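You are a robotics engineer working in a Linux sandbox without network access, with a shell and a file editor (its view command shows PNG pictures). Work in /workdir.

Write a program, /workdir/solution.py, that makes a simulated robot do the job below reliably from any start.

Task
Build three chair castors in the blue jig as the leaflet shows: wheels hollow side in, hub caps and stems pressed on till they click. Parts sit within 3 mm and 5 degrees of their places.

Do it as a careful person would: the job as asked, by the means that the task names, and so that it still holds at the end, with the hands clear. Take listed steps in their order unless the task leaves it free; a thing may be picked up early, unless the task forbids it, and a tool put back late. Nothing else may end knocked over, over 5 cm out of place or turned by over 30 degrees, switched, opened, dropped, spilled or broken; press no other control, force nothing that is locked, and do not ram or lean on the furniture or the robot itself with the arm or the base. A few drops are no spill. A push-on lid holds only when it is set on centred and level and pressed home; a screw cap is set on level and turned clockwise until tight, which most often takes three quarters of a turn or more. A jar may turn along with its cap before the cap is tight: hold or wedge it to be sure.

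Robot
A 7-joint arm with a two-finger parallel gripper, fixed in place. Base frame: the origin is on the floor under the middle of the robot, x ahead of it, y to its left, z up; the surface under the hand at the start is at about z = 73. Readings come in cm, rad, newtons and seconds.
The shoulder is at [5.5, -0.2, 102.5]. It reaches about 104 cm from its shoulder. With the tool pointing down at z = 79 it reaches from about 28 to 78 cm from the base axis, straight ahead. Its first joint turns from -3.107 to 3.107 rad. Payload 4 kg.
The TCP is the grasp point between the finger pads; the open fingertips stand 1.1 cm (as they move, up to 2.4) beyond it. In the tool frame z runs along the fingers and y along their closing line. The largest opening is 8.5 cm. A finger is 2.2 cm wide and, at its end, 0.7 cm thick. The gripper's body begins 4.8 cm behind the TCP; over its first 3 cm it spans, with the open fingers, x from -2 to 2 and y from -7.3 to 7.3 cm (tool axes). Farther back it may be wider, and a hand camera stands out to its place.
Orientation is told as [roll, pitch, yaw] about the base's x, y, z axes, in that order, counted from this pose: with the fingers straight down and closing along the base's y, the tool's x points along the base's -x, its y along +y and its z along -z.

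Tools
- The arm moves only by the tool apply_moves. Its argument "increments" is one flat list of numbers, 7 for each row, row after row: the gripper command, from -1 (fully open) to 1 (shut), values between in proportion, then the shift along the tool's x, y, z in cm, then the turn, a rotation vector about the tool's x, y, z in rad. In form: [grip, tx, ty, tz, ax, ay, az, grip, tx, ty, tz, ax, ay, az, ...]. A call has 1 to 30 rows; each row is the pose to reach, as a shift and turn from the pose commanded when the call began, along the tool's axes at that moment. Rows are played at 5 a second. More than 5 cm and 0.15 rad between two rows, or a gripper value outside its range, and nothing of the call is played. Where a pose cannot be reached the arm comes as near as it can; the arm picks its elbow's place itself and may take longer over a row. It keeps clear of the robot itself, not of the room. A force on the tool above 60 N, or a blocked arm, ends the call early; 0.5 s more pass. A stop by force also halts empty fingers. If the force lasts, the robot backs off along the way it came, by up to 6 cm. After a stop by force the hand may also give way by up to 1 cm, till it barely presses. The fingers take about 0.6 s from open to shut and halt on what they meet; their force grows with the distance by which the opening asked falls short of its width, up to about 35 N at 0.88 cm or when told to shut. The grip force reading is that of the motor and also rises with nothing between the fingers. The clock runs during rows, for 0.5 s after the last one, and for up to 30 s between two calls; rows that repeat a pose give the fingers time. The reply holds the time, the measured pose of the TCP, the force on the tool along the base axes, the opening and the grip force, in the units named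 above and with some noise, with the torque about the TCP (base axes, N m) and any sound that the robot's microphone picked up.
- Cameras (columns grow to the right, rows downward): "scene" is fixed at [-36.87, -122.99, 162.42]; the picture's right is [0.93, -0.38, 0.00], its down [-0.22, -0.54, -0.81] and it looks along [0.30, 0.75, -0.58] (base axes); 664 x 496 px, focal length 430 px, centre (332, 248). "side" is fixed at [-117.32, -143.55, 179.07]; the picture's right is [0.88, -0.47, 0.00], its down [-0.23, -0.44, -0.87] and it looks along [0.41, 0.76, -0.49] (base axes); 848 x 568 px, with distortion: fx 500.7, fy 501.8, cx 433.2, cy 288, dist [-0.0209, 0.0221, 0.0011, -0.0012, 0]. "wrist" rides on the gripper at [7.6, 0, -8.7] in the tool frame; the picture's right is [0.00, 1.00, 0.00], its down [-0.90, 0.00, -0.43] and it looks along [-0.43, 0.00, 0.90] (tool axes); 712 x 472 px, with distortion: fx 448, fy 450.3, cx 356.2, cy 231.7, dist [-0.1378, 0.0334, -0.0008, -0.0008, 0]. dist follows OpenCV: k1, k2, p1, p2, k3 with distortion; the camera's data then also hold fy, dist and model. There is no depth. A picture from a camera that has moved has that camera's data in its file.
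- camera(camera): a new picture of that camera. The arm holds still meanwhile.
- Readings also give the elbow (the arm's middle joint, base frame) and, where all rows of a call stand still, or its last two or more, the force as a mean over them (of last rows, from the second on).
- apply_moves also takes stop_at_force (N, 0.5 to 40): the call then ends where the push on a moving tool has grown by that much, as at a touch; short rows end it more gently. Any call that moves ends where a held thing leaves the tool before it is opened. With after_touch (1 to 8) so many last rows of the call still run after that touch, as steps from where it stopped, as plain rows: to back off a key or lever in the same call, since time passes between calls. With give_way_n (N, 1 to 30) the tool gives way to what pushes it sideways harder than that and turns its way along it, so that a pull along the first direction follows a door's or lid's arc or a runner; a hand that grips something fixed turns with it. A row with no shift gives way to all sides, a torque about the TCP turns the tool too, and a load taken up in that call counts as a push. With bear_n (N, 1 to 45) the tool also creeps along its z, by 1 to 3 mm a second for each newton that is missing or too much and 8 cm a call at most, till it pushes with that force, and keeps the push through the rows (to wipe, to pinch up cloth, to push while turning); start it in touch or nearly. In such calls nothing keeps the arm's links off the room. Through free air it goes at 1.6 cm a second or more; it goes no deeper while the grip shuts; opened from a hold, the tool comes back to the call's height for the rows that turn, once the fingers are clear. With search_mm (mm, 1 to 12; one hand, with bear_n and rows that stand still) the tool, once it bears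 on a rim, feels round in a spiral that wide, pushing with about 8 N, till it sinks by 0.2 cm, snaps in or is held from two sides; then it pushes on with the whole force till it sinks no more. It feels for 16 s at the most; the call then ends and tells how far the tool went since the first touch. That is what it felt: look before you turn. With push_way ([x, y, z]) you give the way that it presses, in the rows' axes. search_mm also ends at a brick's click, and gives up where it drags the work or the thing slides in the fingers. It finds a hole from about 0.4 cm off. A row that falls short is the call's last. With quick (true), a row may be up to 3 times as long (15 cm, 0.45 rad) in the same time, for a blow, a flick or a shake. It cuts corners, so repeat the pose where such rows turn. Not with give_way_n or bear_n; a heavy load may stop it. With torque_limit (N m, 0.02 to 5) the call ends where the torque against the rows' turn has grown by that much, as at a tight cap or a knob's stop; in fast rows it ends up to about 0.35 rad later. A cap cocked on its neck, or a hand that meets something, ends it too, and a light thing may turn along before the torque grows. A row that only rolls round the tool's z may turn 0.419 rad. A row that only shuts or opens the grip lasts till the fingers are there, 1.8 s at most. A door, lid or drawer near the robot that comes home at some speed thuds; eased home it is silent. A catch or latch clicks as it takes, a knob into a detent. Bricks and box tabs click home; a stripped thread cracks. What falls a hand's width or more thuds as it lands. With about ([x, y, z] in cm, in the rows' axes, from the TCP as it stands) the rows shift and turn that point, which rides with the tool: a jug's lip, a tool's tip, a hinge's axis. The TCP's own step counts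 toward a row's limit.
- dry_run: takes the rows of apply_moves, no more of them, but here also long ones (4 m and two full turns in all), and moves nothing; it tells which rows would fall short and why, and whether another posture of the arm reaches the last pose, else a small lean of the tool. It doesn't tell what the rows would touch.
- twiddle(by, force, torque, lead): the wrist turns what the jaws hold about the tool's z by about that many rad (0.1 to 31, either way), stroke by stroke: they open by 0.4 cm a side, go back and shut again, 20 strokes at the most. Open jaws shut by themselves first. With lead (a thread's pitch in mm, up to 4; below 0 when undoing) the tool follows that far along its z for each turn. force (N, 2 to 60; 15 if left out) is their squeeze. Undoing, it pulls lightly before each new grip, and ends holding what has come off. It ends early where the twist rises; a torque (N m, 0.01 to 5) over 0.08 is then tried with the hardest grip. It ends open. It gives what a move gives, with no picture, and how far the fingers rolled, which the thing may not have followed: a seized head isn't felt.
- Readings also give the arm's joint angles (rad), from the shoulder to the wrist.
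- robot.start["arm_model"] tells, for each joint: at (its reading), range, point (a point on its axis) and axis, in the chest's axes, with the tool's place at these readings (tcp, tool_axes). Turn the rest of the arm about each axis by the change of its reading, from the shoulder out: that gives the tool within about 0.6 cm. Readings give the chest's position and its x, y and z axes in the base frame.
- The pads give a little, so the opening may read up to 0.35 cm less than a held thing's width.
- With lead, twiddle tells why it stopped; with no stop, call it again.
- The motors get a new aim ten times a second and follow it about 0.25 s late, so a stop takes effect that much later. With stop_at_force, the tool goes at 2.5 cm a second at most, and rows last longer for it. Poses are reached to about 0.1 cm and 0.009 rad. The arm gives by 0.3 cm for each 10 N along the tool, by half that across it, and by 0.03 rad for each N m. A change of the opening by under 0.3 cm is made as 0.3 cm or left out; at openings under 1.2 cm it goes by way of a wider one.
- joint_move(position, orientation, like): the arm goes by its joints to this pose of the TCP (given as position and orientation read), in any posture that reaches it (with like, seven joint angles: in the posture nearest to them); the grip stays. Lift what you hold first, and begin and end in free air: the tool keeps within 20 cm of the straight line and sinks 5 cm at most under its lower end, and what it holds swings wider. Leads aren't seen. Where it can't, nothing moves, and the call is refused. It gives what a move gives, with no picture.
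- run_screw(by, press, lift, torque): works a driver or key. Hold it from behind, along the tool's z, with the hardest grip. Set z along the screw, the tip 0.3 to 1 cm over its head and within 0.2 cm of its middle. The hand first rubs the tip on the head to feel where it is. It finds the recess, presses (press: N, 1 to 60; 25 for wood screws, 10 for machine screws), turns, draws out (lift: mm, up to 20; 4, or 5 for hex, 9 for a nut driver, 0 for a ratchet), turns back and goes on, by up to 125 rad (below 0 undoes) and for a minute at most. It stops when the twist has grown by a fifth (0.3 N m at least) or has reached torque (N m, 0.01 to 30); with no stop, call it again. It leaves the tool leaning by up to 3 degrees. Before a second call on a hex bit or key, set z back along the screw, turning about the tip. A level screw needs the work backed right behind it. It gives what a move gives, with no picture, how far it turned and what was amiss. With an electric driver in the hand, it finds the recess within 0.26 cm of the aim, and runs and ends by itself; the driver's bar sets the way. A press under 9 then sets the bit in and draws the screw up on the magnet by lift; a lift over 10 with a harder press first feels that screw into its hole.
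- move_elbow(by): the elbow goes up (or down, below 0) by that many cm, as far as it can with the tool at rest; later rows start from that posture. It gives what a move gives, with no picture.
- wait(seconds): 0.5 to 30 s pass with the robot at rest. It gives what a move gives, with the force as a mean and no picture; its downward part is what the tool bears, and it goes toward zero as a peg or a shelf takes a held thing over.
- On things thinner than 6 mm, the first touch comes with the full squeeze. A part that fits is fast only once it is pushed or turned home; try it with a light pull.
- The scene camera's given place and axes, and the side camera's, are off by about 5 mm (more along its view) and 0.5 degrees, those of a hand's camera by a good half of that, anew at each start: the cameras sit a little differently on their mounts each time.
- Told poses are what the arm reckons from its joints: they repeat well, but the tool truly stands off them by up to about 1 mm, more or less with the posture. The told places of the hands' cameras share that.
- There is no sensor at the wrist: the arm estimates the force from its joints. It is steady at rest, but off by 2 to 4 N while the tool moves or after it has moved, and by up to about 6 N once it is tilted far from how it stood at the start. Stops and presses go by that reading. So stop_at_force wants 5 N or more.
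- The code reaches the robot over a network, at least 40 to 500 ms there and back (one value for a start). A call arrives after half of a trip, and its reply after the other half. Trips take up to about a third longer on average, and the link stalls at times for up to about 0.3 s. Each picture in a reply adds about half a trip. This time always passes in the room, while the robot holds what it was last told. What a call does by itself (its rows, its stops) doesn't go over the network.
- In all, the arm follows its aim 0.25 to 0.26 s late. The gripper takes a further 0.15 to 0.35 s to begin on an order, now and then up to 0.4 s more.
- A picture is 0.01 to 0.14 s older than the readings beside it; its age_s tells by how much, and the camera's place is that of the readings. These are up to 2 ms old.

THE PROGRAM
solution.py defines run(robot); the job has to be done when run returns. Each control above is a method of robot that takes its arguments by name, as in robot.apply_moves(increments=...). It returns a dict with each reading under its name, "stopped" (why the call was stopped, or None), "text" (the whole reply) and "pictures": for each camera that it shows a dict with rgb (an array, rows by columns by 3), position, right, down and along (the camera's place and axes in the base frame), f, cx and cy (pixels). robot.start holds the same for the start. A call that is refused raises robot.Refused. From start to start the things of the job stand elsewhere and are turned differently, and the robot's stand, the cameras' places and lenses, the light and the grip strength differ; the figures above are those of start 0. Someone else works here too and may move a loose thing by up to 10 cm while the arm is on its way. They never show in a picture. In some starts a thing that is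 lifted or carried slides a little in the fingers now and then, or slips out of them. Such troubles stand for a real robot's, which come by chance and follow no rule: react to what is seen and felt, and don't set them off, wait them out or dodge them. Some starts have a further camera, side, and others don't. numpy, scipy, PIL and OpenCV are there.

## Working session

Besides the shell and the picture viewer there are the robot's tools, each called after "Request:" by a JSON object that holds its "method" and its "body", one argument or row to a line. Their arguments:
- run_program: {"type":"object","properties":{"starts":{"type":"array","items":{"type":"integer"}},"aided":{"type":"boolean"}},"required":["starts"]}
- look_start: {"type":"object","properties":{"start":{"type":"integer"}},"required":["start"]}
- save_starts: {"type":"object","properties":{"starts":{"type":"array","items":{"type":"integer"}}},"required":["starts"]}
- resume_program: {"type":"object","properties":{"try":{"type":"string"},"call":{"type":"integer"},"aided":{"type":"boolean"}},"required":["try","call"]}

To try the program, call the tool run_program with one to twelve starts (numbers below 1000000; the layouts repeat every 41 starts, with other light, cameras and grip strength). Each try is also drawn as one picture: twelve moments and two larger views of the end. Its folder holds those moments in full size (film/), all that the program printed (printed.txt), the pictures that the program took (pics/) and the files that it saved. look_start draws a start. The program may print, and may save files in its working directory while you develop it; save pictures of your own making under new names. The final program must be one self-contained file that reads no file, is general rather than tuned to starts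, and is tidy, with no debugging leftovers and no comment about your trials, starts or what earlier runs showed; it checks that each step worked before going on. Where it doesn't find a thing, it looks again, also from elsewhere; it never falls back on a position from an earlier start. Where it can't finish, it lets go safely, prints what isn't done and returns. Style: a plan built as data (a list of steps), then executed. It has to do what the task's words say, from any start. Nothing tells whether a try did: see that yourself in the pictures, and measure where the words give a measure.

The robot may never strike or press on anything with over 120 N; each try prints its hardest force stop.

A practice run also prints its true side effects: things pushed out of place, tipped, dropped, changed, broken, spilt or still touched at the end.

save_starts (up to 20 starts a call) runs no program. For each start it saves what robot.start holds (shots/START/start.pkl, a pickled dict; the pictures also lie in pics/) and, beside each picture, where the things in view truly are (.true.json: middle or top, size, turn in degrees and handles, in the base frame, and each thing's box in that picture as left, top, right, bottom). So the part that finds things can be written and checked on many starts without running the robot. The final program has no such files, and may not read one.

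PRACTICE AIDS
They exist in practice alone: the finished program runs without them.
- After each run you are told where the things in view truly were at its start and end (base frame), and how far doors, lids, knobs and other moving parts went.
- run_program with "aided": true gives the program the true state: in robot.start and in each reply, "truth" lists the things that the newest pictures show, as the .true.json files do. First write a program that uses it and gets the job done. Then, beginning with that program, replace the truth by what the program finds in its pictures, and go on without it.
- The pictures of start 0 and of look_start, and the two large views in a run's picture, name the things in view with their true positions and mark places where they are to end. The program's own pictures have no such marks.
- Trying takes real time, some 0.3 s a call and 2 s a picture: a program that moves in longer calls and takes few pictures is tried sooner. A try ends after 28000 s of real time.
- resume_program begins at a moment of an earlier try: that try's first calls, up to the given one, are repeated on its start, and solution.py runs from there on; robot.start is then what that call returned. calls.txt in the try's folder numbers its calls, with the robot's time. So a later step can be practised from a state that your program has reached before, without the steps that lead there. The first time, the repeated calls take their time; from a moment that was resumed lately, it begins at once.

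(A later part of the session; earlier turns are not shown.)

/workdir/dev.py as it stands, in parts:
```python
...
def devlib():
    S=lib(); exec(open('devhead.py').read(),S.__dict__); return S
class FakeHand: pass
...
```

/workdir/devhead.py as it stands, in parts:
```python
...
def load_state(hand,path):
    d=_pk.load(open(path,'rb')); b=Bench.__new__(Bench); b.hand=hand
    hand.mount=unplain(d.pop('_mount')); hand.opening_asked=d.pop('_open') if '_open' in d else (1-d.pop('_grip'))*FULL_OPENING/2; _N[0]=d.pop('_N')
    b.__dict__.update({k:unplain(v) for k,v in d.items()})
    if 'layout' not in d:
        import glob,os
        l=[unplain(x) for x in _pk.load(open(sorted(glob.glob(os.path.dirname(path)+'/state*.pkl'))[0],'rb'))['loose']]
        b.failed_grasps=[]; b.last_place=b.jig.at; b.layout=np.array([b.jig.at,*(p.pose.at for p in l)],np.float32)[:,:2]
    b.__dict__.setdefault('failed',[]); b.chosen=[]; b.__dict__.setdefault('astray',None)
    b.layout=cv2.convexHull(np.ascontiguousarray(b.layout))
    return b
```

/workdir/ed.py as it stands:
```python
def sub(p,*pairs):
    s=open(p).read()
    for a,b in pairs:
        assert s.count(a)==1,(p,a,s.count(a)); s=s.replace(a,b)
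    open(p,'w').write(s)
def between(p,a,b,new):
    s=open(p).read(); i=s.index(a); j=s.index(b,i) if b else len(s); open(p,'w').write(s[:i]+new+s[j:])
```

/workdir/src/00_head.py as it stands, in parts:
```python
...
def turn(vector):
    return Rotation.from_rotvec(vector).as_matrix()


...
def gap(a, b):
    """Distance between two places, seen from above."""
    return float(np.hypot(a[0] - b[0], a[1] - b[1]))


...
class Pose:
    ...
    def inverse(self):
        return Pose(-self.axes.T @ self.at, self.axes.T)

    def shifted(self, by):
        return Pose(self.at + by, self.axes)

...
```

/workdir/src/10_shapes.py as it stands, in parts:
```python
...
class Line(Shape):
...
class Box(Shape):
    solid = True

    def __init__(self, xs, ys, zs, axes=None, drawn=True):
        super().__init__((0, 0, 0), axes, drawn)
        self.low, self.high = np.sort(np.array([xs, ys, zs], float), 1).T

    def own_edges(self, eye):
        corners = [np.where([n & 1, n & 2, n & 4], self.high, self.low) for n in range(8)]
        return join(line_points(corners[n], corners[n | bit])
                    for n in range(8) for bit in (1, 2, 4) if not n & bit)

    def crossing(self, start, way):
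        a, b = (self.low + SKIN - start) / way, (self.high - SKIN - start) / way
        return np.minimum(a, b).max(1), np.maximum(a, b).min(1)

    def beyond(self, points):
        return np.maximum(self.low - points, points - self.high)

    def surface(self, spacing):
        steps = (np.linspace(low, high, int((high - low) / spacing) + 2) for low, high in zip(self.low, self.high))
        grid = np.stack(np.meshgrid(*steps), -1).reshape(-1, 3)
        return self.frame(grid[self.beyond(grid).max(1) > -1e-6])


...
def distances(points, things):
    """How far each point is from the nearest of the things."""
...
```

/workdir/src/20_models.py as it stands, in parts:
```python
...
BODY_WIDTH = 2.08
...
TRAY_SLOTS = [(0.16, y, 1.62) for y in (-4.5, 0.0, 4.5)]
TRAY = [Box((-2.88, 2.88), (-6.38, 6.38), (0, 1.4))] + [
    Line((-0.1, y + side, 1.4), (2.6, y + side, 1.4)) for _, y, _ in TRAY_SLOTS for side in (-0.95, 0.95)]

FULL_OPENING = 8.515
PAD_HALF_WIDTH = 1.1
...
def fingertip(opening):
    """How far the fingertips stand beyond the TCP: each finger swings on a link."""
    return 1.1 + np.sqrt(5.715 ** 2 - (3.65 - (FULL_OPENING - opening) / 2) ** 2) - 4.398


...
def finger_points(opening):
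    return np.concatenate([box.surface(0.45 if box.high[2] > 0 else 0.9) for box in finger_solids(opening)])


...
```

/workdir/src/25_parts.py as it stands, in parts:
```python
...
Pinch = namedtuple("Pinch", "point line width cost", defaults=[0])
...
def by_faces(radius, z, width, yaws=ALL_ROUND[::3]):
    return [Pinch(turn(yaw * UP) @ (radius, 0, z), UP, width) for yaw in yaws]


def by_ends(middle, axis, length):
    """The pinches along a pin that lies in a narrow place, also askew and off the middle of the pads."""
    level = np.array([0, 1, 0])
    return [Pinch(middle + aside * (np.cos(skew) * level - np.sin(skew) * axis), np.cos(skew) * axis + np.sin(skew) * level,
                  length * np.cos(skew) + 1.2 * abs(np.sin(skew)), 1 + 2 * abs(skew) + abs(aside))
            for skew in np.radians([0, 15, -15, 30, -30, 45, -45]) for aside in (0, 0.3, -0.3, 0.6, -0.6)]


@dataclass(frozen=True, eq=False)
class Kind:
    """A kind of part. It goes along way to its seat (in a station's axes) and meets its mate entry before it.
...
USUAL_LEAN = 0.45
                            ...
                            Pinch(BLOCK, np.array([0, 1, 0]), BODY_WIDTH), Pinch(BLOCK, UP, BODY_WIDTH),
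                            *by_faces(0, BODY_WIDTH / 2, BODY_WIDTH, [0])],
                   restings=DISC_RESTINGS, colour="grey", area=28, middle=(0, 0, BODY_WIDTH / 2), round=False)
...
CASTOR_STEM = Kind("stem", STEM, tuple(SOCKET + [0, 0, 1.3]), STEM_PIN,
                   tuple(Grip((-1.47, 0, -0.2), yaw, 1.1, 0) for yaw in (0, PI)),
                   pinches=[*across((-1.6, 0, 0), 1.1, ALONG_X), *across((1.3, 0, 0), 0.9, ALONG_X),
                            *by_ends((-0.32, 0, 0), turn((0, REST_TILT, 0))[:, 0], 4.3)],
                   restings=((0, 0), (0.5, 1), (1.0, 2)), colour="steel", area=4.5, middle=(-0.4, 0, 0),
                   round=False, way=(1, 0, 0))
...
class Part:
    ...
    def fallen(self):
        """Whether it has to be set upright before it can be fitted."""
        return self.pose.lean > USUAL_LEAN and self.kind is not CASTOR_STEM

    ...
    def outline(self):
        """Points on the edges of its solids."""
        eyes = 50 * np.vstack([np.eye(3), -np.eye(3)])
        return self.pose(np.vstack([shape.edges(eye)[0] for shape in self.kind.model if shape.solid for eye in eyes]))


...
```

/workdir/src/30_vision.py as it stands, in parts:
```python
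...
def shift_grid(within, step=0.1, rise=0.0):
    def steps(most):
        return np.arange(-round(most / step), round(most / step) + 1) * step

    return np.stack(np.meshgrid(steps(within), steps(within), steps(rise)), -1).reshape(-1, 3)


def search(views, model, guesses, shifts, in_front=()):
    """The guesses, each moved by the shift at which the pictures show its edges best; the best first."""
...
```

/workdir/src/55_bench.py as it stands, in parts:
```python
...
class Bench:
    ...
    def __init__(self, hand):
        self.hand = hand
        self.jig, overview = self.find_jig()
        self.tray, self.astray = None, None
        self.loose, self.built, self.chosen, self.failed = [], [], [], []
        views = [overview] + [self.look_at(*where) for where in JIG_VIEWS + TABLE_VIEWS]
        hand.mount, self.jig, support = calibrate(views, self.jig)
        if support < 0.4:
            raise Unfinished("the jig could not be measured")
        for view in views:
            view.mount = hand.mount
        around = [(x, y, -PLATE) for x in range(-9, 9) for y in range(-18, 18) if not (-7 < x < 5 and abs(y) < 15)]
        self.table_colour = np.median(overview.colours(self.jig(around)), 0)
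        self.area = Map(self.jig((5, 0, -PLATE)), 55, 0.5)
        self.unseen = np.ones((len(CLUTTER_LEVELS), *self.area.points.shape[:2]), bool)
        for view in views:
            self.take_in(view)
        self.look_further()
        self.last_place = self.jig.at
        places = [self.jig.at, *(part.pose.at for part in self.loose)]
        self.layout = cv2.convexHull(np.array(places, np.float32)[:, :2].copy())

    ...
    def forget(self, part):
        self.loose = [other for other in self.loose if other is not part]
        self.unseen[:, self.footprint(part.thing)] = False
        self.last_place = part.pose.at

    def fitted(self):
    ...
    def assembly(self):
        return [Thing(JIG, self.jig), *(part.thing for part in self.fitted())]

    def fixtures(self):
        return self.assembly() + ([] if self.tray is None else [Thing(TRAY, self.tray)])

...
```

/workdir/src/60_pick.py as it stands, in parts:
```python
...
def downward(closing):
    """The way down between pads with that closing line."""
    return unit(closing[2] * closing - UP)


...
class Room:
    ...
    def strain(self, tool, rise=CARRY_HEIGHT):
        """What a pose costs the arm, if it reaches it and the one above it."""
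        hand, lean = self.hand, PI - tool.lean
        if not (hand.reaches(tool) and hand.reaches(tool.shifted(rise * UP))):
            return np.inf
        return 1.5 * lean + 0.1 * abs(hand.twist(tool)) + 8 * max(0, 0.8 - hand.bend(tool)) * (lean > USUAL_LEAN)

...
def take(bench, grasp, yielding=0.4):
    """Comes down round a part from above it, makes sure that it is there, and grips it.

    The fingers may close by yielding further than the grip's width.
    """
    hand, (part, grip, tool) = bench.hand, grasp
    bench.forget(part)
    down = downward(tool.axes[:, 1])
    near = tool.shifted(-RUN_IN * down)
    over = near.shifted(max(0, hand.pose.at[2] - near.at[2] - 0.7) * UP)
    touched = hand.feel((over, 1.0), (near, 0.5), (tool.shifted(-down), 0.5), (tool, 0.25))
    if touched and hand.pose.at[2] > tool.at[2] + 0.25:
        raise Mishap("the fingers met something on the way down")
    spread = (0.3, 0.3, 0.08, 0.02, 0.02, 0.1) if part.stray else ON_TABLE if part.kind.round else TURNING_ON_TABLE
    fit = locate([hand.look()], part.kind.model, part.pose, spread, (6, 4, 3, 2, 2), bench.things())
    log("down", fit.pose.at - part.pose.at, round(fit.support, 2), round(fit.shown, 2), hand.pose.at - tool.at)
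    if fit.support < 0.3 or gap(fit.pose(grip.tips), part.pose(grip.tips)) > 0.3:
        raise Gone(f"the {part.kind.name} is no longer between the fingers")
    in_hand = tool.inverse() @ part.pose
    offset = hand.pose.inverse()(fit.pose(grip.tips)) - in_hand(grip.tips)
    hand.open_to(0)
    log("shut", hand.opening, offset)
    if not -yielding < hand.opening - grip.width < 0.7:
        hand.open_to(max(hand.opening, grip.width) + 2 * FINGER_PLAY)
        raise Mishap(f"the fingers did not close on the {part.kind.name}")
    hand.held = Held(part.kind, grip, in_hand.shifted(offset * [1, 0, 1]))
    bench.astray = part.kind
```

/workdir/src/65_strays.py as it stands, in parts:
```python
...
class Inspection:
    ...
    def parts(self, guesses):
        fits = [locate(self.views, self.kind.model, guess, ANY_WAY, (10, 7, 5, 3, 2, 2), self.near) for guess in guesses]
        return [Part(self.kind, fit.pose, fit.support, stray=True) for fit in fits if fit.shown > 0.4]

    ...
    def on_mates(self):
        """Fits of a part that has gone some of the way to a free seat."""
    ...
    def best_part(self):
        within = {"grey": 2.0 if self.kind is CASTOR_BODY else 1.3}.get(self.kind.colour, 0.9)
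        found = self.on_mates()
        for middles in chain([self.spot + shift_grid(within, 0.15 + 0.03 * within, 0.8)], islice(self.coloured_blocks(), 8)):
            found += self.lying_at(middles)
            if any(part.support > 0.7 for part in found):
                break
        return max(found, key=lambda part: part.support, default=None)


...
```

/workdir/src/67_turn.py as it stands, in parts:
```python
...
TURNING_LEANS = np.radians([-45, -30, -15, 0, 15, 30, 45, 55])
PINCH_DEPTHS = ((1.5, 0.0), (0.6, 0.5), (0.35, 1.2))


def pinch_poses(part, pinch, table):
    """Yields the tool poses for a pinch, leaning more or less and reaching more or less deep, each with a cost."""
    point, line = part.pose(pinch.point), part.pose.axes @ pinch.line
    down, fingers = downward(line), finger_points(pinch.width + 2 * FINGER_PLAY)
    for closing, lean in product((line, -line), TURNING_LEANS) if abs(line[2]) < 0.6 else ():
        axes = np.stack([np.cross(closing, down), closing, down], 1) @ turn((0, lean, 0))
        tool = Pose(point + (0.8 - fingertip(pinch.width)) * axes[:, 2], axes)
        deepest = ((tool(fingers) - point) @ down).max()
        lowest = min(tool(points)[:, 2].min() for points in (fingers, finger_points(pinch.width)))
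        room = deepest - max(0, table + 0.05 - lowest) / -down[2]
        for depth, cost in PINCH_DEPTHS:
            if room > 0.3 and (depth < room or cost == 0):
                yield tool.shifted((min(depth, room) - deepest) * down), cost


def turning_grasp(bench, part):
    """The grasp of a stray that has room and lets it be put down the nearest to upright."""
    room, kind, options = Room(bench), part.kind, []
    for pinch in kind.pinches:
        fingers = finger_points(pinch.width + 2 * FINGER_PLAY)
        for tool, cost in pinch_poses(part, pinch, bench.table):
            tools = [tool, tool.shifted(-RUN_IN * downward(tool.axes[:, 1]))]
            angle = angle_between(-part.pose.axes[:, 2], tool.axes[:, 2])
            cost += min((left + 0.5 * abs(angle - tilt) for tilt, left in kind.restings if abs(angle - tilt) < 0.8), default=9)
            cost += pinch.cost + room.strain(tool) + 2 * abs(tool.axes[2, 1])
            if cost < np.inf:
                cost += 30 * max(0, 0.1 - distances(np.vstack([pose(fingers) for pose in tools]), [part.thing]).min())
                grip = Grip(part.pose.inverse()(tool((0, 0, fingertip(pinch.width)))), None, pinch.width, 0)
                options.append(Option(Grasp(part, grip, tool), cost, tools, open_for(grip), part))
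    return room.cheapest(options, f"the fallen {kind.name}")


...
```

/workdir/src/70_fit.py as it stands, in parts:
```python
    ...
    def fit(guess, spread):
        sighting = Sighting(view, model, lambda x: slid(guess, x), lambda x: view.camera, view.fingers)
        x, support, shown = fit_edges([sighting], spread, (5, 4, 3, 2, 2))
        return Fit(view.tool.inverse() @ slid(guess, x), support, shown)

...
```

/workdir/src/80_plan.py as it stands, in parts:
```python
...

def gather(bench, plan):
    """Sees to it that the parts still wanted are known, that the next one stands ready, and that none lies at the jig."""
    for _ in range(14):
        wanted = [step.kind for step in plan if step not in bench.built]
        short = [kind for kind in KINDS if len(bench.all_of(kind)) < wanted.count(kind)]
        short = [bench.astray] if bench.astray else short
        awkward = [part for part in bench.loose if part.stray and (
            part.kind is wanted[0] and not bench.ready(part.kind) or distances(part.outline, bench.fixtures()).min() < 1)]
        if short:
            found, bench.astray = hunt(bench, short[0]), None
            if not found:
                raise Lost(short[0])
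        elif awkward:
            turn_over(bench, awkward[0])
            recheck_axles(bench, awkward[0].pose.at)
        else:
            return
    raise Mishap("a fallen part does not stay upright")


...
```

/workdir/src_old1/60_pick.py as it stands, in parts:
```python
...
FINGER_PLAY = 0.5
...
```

View /workdir/v/a.png

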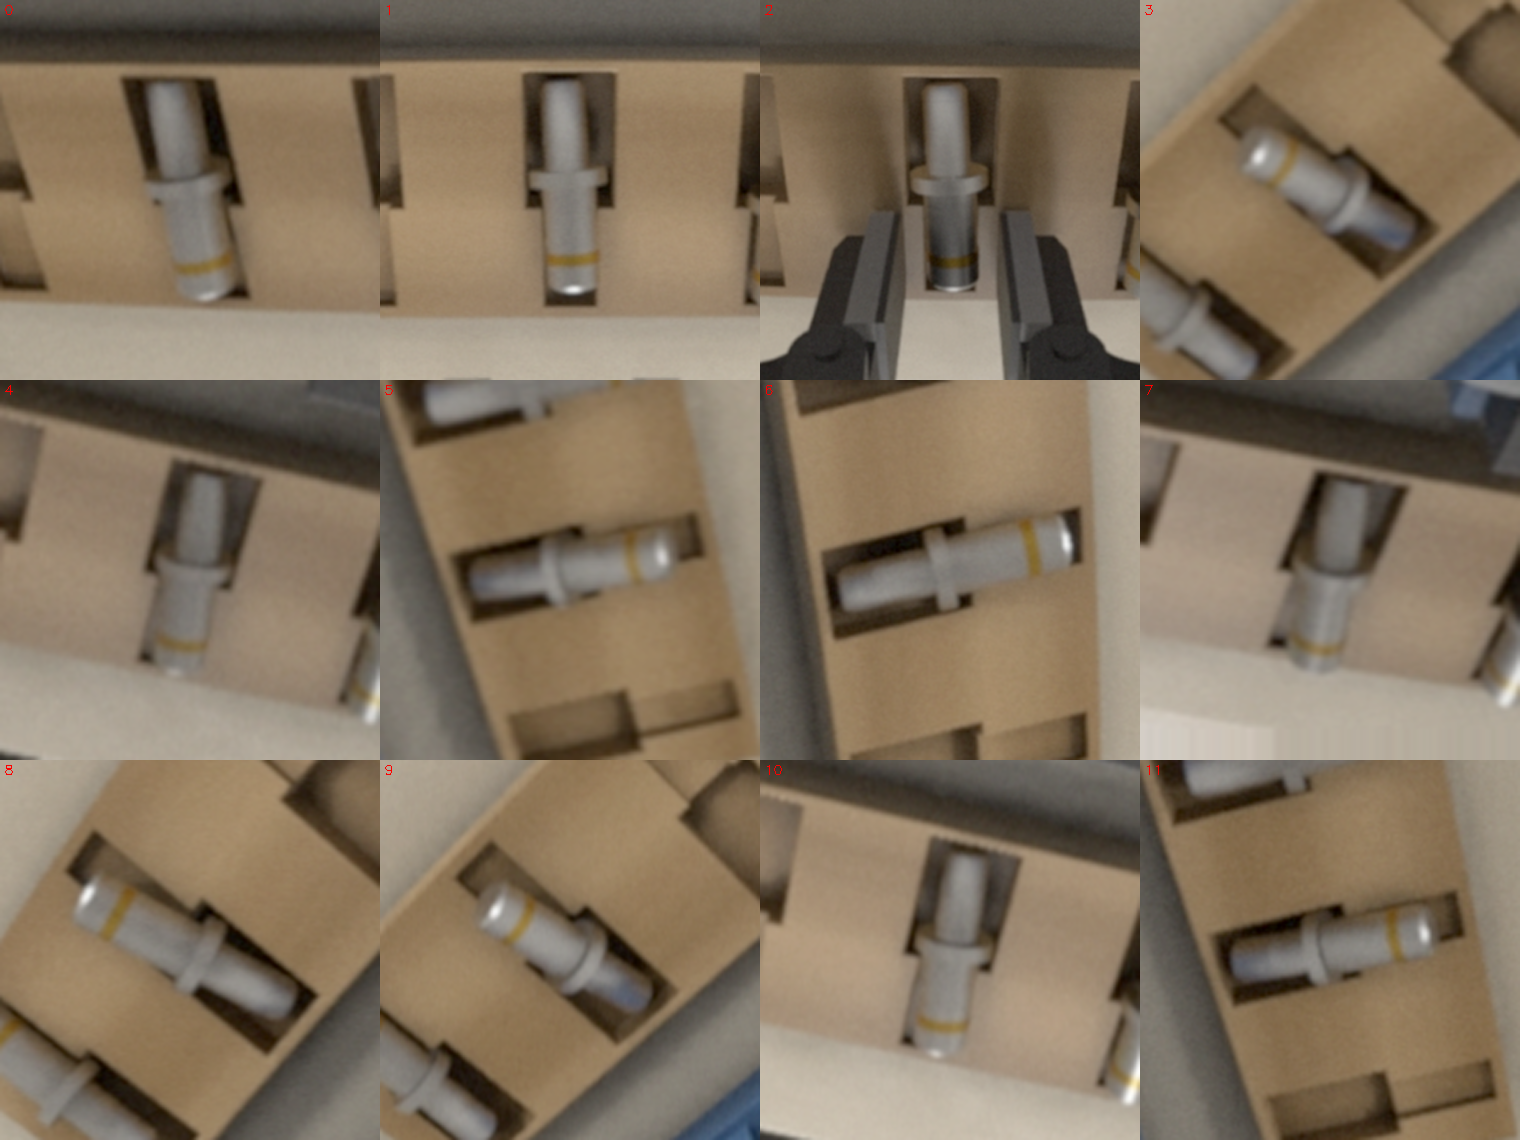

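```bash
cd /workdir; python - <<'E'
from ed import *
sub('src/10_shapes.py',("""    solid = True

    def __init__(self, xs, ys, zs, axes=None, drawn=True):
        super().__init__((0, 0, 0), axes, drawn)
""","""    def __init__(self, xs, ys, zs, axes=None, drawn=True, solid=True):
        super().__init__((0, 0, 0), axes, drawn)
        self.solid = solid
"""))
sub('src/20_models.py',("""TRAY = [Box((-2.88, 2.88), (-6.38, 6.38), (0, 1.4))] + [
    Line((-0.1, y + side, 1.4), (2.6, y + side, 1.4)) for _, y, _ in TRAY_SLOTS for side in (-0.95, 0.95)]
""","""TRAY = [Box((-2.88, 2.88), (-6.38, 6.38), (0, 1.4), solid=False),
        Box((-2.88, 2.88), (-6.38, 6.38), (0, 0.8), drawn=False),
        *(Box((-2.88, 2.88), ys, (0, 1.4), drawn=False)
          for ys in ((-6.38, -5.45), (-3.55, -0.95), (0.95, 3.55), (5.45, 6.38))),
        *(Line((-0.1, y + side, 1.4), (2.6, y + side, 1.4)) for _, y, _ in TRAY_SLOTS for side in (-0.95, 0.95))]
"""))
between('src/25_parts.py','def by_ends','@dataclass(frozen=True, eq=False)\nclass Kind','''def by_ends(middle, axis, length):
    """The pinches along a pin that lies in a narrow place, also askew."""
    return [Pinch(middle, np.cos(skew) * axis + [0, np.sin(skew), 0],
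                  length * np.cos(skew) + 1.2 * abs(np.sin(skew)), 1 + 4 * skew ** 2)
            for skew in np.radians([0, 15, -15, 30, -30, 45, -45])]


''')
sub('src/25_parts.py',(" > USUAL_LEAN and self.kind is not CASTOR_STEM"," > USUAL_LEAN"),
("*by_faces(0, BODY_WIDTH / 2, BODY_WIDTH, [0])],","*by_faces(0, BODY_WIDTH / 2, BODY_WIDTH, [0]),\n                            *by_faces(1.9, BODY_WIDTH / 2, 1.1, np.radians([-60, -20, 20, 60, 100]))],"))
between('src/67_turn.py','PINCH_DEPTHS =','def turning_grasp','''PINCH_DEPTHS = ((1.5, 0.0), (0.6, 0.5), (0.35, 1.2))
PINCH_SHIFTS = (0, 0.35, -0.35, 0.7, -0.7)


def pinch_poses(part, pinch, table):
    """Yields the tool poses for a pinch at various leans, depths and places on the pads, each with a cost."""
    point, line = part.pose(pinch.point), part.pose.axes @ pinch.line
    down, tip, fingers = downward(line), fingertip(pinch.width), finger_points(pinch.width + 2 * FINGER_PLAY)
    for closing, lean in product((line, -line), TURNING_LEANS) if abs(line[2]) < 0.6 else ():
        axes = np.stack([np.cross(closing, down), closing, down], 1) @ turn((0, lean, 0))
        tool = Pose(point + (0.8 - tip) * axes[:, 2], axes)
        deepest = ((tool(fingers) - point) @ down).max()
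        lowest = min(tool(points)[:, 2].min() for points in (fingers, finger_points(pinch.width)))
        room = deepest - max(0, table + 0.05 - lowest) / -down[2]
        for (depth, cost), aside in product(PINCH_DEPTHS, PINCH_SHIFTS):
            pose = tool.shifted((min(depth, room) - deepest) * down + aside * np.cross(closing, down))
            x, _, z = pose.inverse()(point)
            on_pads = aside == 0 or abs(x) < PAD_HALF_WIDTH - 0.3 and z < tip - 0.2
            if on_pads and room > 0.3 and (depth < room or cost == 0):
                yield pose, cost + 1.5 * abs(aside)


''')
sub('src/60_pick.py',("gap(fit.pose(grip.tips), part.pose(grip.tips)) > 0.3:","gap(fit.pose(grip.tips), part.pose(grip.tips)) > (0.55 if part.stray else 0.3):"))
sub('src/55_bench.py',("        self.last_place = part.pose.at\n","        self.last_place, self.last_seen = part.pose.at, part\n"),("self.tray, self.astray = None, None","self.tray, self.astray, self.last_seen = None, None, None"))
sub('src/65_strays.py',("""        found = self.on_mates()
""","""        found, last = self.on_mates(), self.bench.last_seen
        if last and last.kind is self.kind and gap(last.pose.at, self.spot) < 6:
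            found += filter(self.is_possible, self.parts(
                search(self.views, self.kind.model, [last.pose], shift_grid(1.0, 0.1, 0.5), self.near) + [last.pose]))
"""))
sub('src/80_plan.py',("""def gather(bench, plan):""",'''def in_the_way(bench, part):
    """Whether a part lies at the jig or the tray; a stem on the tray is where it belongs."""
    raised_stem = part.kind is CASTOR_STEM and part.outline[:, 2].min() > bench.table + 0.5
    return distances(part.outline, bench.assembly() if raised_stem else bench.fixtures()).min() < 1


def gather(bench, plan):'''),("distances(part.outline, bench.fixtures()).min() < 1)]","in_the_way(bench, part))]"))
sub('devhead.py',("b.__dict__.setdefault('astray',None)","b.__dict__.setdefault('astray',None); b.__dict__.setdefault('last_seen',None)"))
E
(timeout 550 python t_ex.py 032_start83:299,317,668,731 > o1.txt 2>&1 &) ; timeout 550 python t_ex.py 032_start82:521 032_start96:464 032_start98:844 032_start89:614,639 028_start13:832 028_start4:606 031_start9:633; sleep 5; cat o1.txt
```

```text
032_start82 521 hub cap 2 -> ((([-3.969, 2.017, 0.56 ]), 179, (1.22), 0.96),) 6s | w2.4 lean 1 side -0.01 cost 21.27 16s
032_start96 464 hub cap 3 -> ((([-1.358, 3.575, 1.214]), 83, (1.16), 0.94),) 6s | w2.4 lean 30 side -0.50 cost 24.57 7s
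032_start98 844 hub cap 2 -> ((([-0.527, -3.576, 1.199]), 91, (1.2), 0.83),) 7s | w2.4 lean 0 side -0.00 cost 12.84 6s
032_start89 614 hub cap 3 -> ((([14.35 , 9.138, -0.646]), 178, (0.02), 0.83),) 2s | w2.4 lean 45 side 0.03 cost 5.72 0s
032_start89 639 hub cap 3 -> ((([10.984, 6.543, 0.015]), 83, (-0.04), 0.81),) 3s | w2.4 lean 45 side -0.00 cost 1.61 0s
028_start13 832 stem 0 -> ((([-6.998, -4.275, -0.422]), 7, (-0.03), 0.87),) 10s | w4.3 lean 0 side -0.01 cost 4.37 7s
028_start4 606 stem 0 -> ((([-6.633, 2.354, -0.399]), 7, (-0.01), 0.87),) 10s | w4.464063907166018 lean 0 side 0.01 cost 5.58 8s
031_start9 633 stem 0 -> ((([-7.397, -1.712, -0.414]), 7, (-0.01), 0.82),) 9s | w4.464063907166018 lean 15 side 0.00 cost 4.89 6s
032_start83 299 body 2 -> ((([0.319, 5.676, 3.144]), 129, (1.3), 0.67),) 92s | w2.08 lean 36 side -0.55 cost 37.72 1s
```

```bash
cd /workdir && cat o1.txt; ls; wc -l src/*; ps aux | grep python | head
```

```text
032_start83 299 body 2 -> ((([0.319, 5.676, 3.144]), 129, (1.3), 0.67),) 92s | w2.08 lean 36 side -0.55 cost 37.72 1s
base.py
build.py
c0.py
cal.pkl
close.pkl
d1.py
d2.py
dev.py
devhead.py
e1.py
e10.py
e11.py
e2.py
e3.py
e4.py
e5.py
e6.py
e7.py
e8.py
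e9.py
ed.py
fit.py
geo.py
gr.pkl
hol.pkl
jig.pkl
lg.sh
m_common.py
m_fing.py
m_jig.py
m_parts.py
m_parts2.py
mont.py
ms.sh
o1.txt
pics
probe.py
runs
samples.pkl
shots
solution.py
src
src_old1
src_old2
src_old3
st.pkl
start0
t_b.py
t_c.py
t_cal.py
t_cl.py
t_col.py
t_ex.py
t_fp.py
t_g.py
t_geo.py
t_gr.py
t_hand.py
t_hol.py
t_hol2.py
t_hol3.py
t_hs.py
t_hs2.py
t_jig.py
t_m.py
t_map.py
t_ov.py
t_ring.py
t_ring2.py
t_rs.py
t_scan.py
t_set.py
t_sh.py
t_sl.py
t_sp.py
t_sp2.py
t_sp3.py
t_st.py
t_st2.py
t_st3.py
t_sv.py
t_sv2.py
t_tg.py
t_v.py
t_w.py
t_w2.py
t_w3.py
t_web.py
t_z.py
v
   96 src/00_head.py
  160 src/10_shapes.py
  109 src/20_models.py
  121 src/25_parts.py
  212 src/30_vision.py
   55 src/40_find.py
  138 src/45_scan.py
  187 src/50_hand.py
  150 src/55_bench.py
  168 src/60_pick.py
  203 src/65_strays.py
  100 src/67_turn.py
  210 src/70_fit.py
  134 src/80_plan.py
 2043 total
agent     9040  0.0  0.0   7696  3240 ?        S    18:40   0:00 timeout 550 python t_ex.py 032_start83:299,317,668,731
agent     9071  0.0  0.0   4320  2648 ?        S    18:42   0:00 grep python
```

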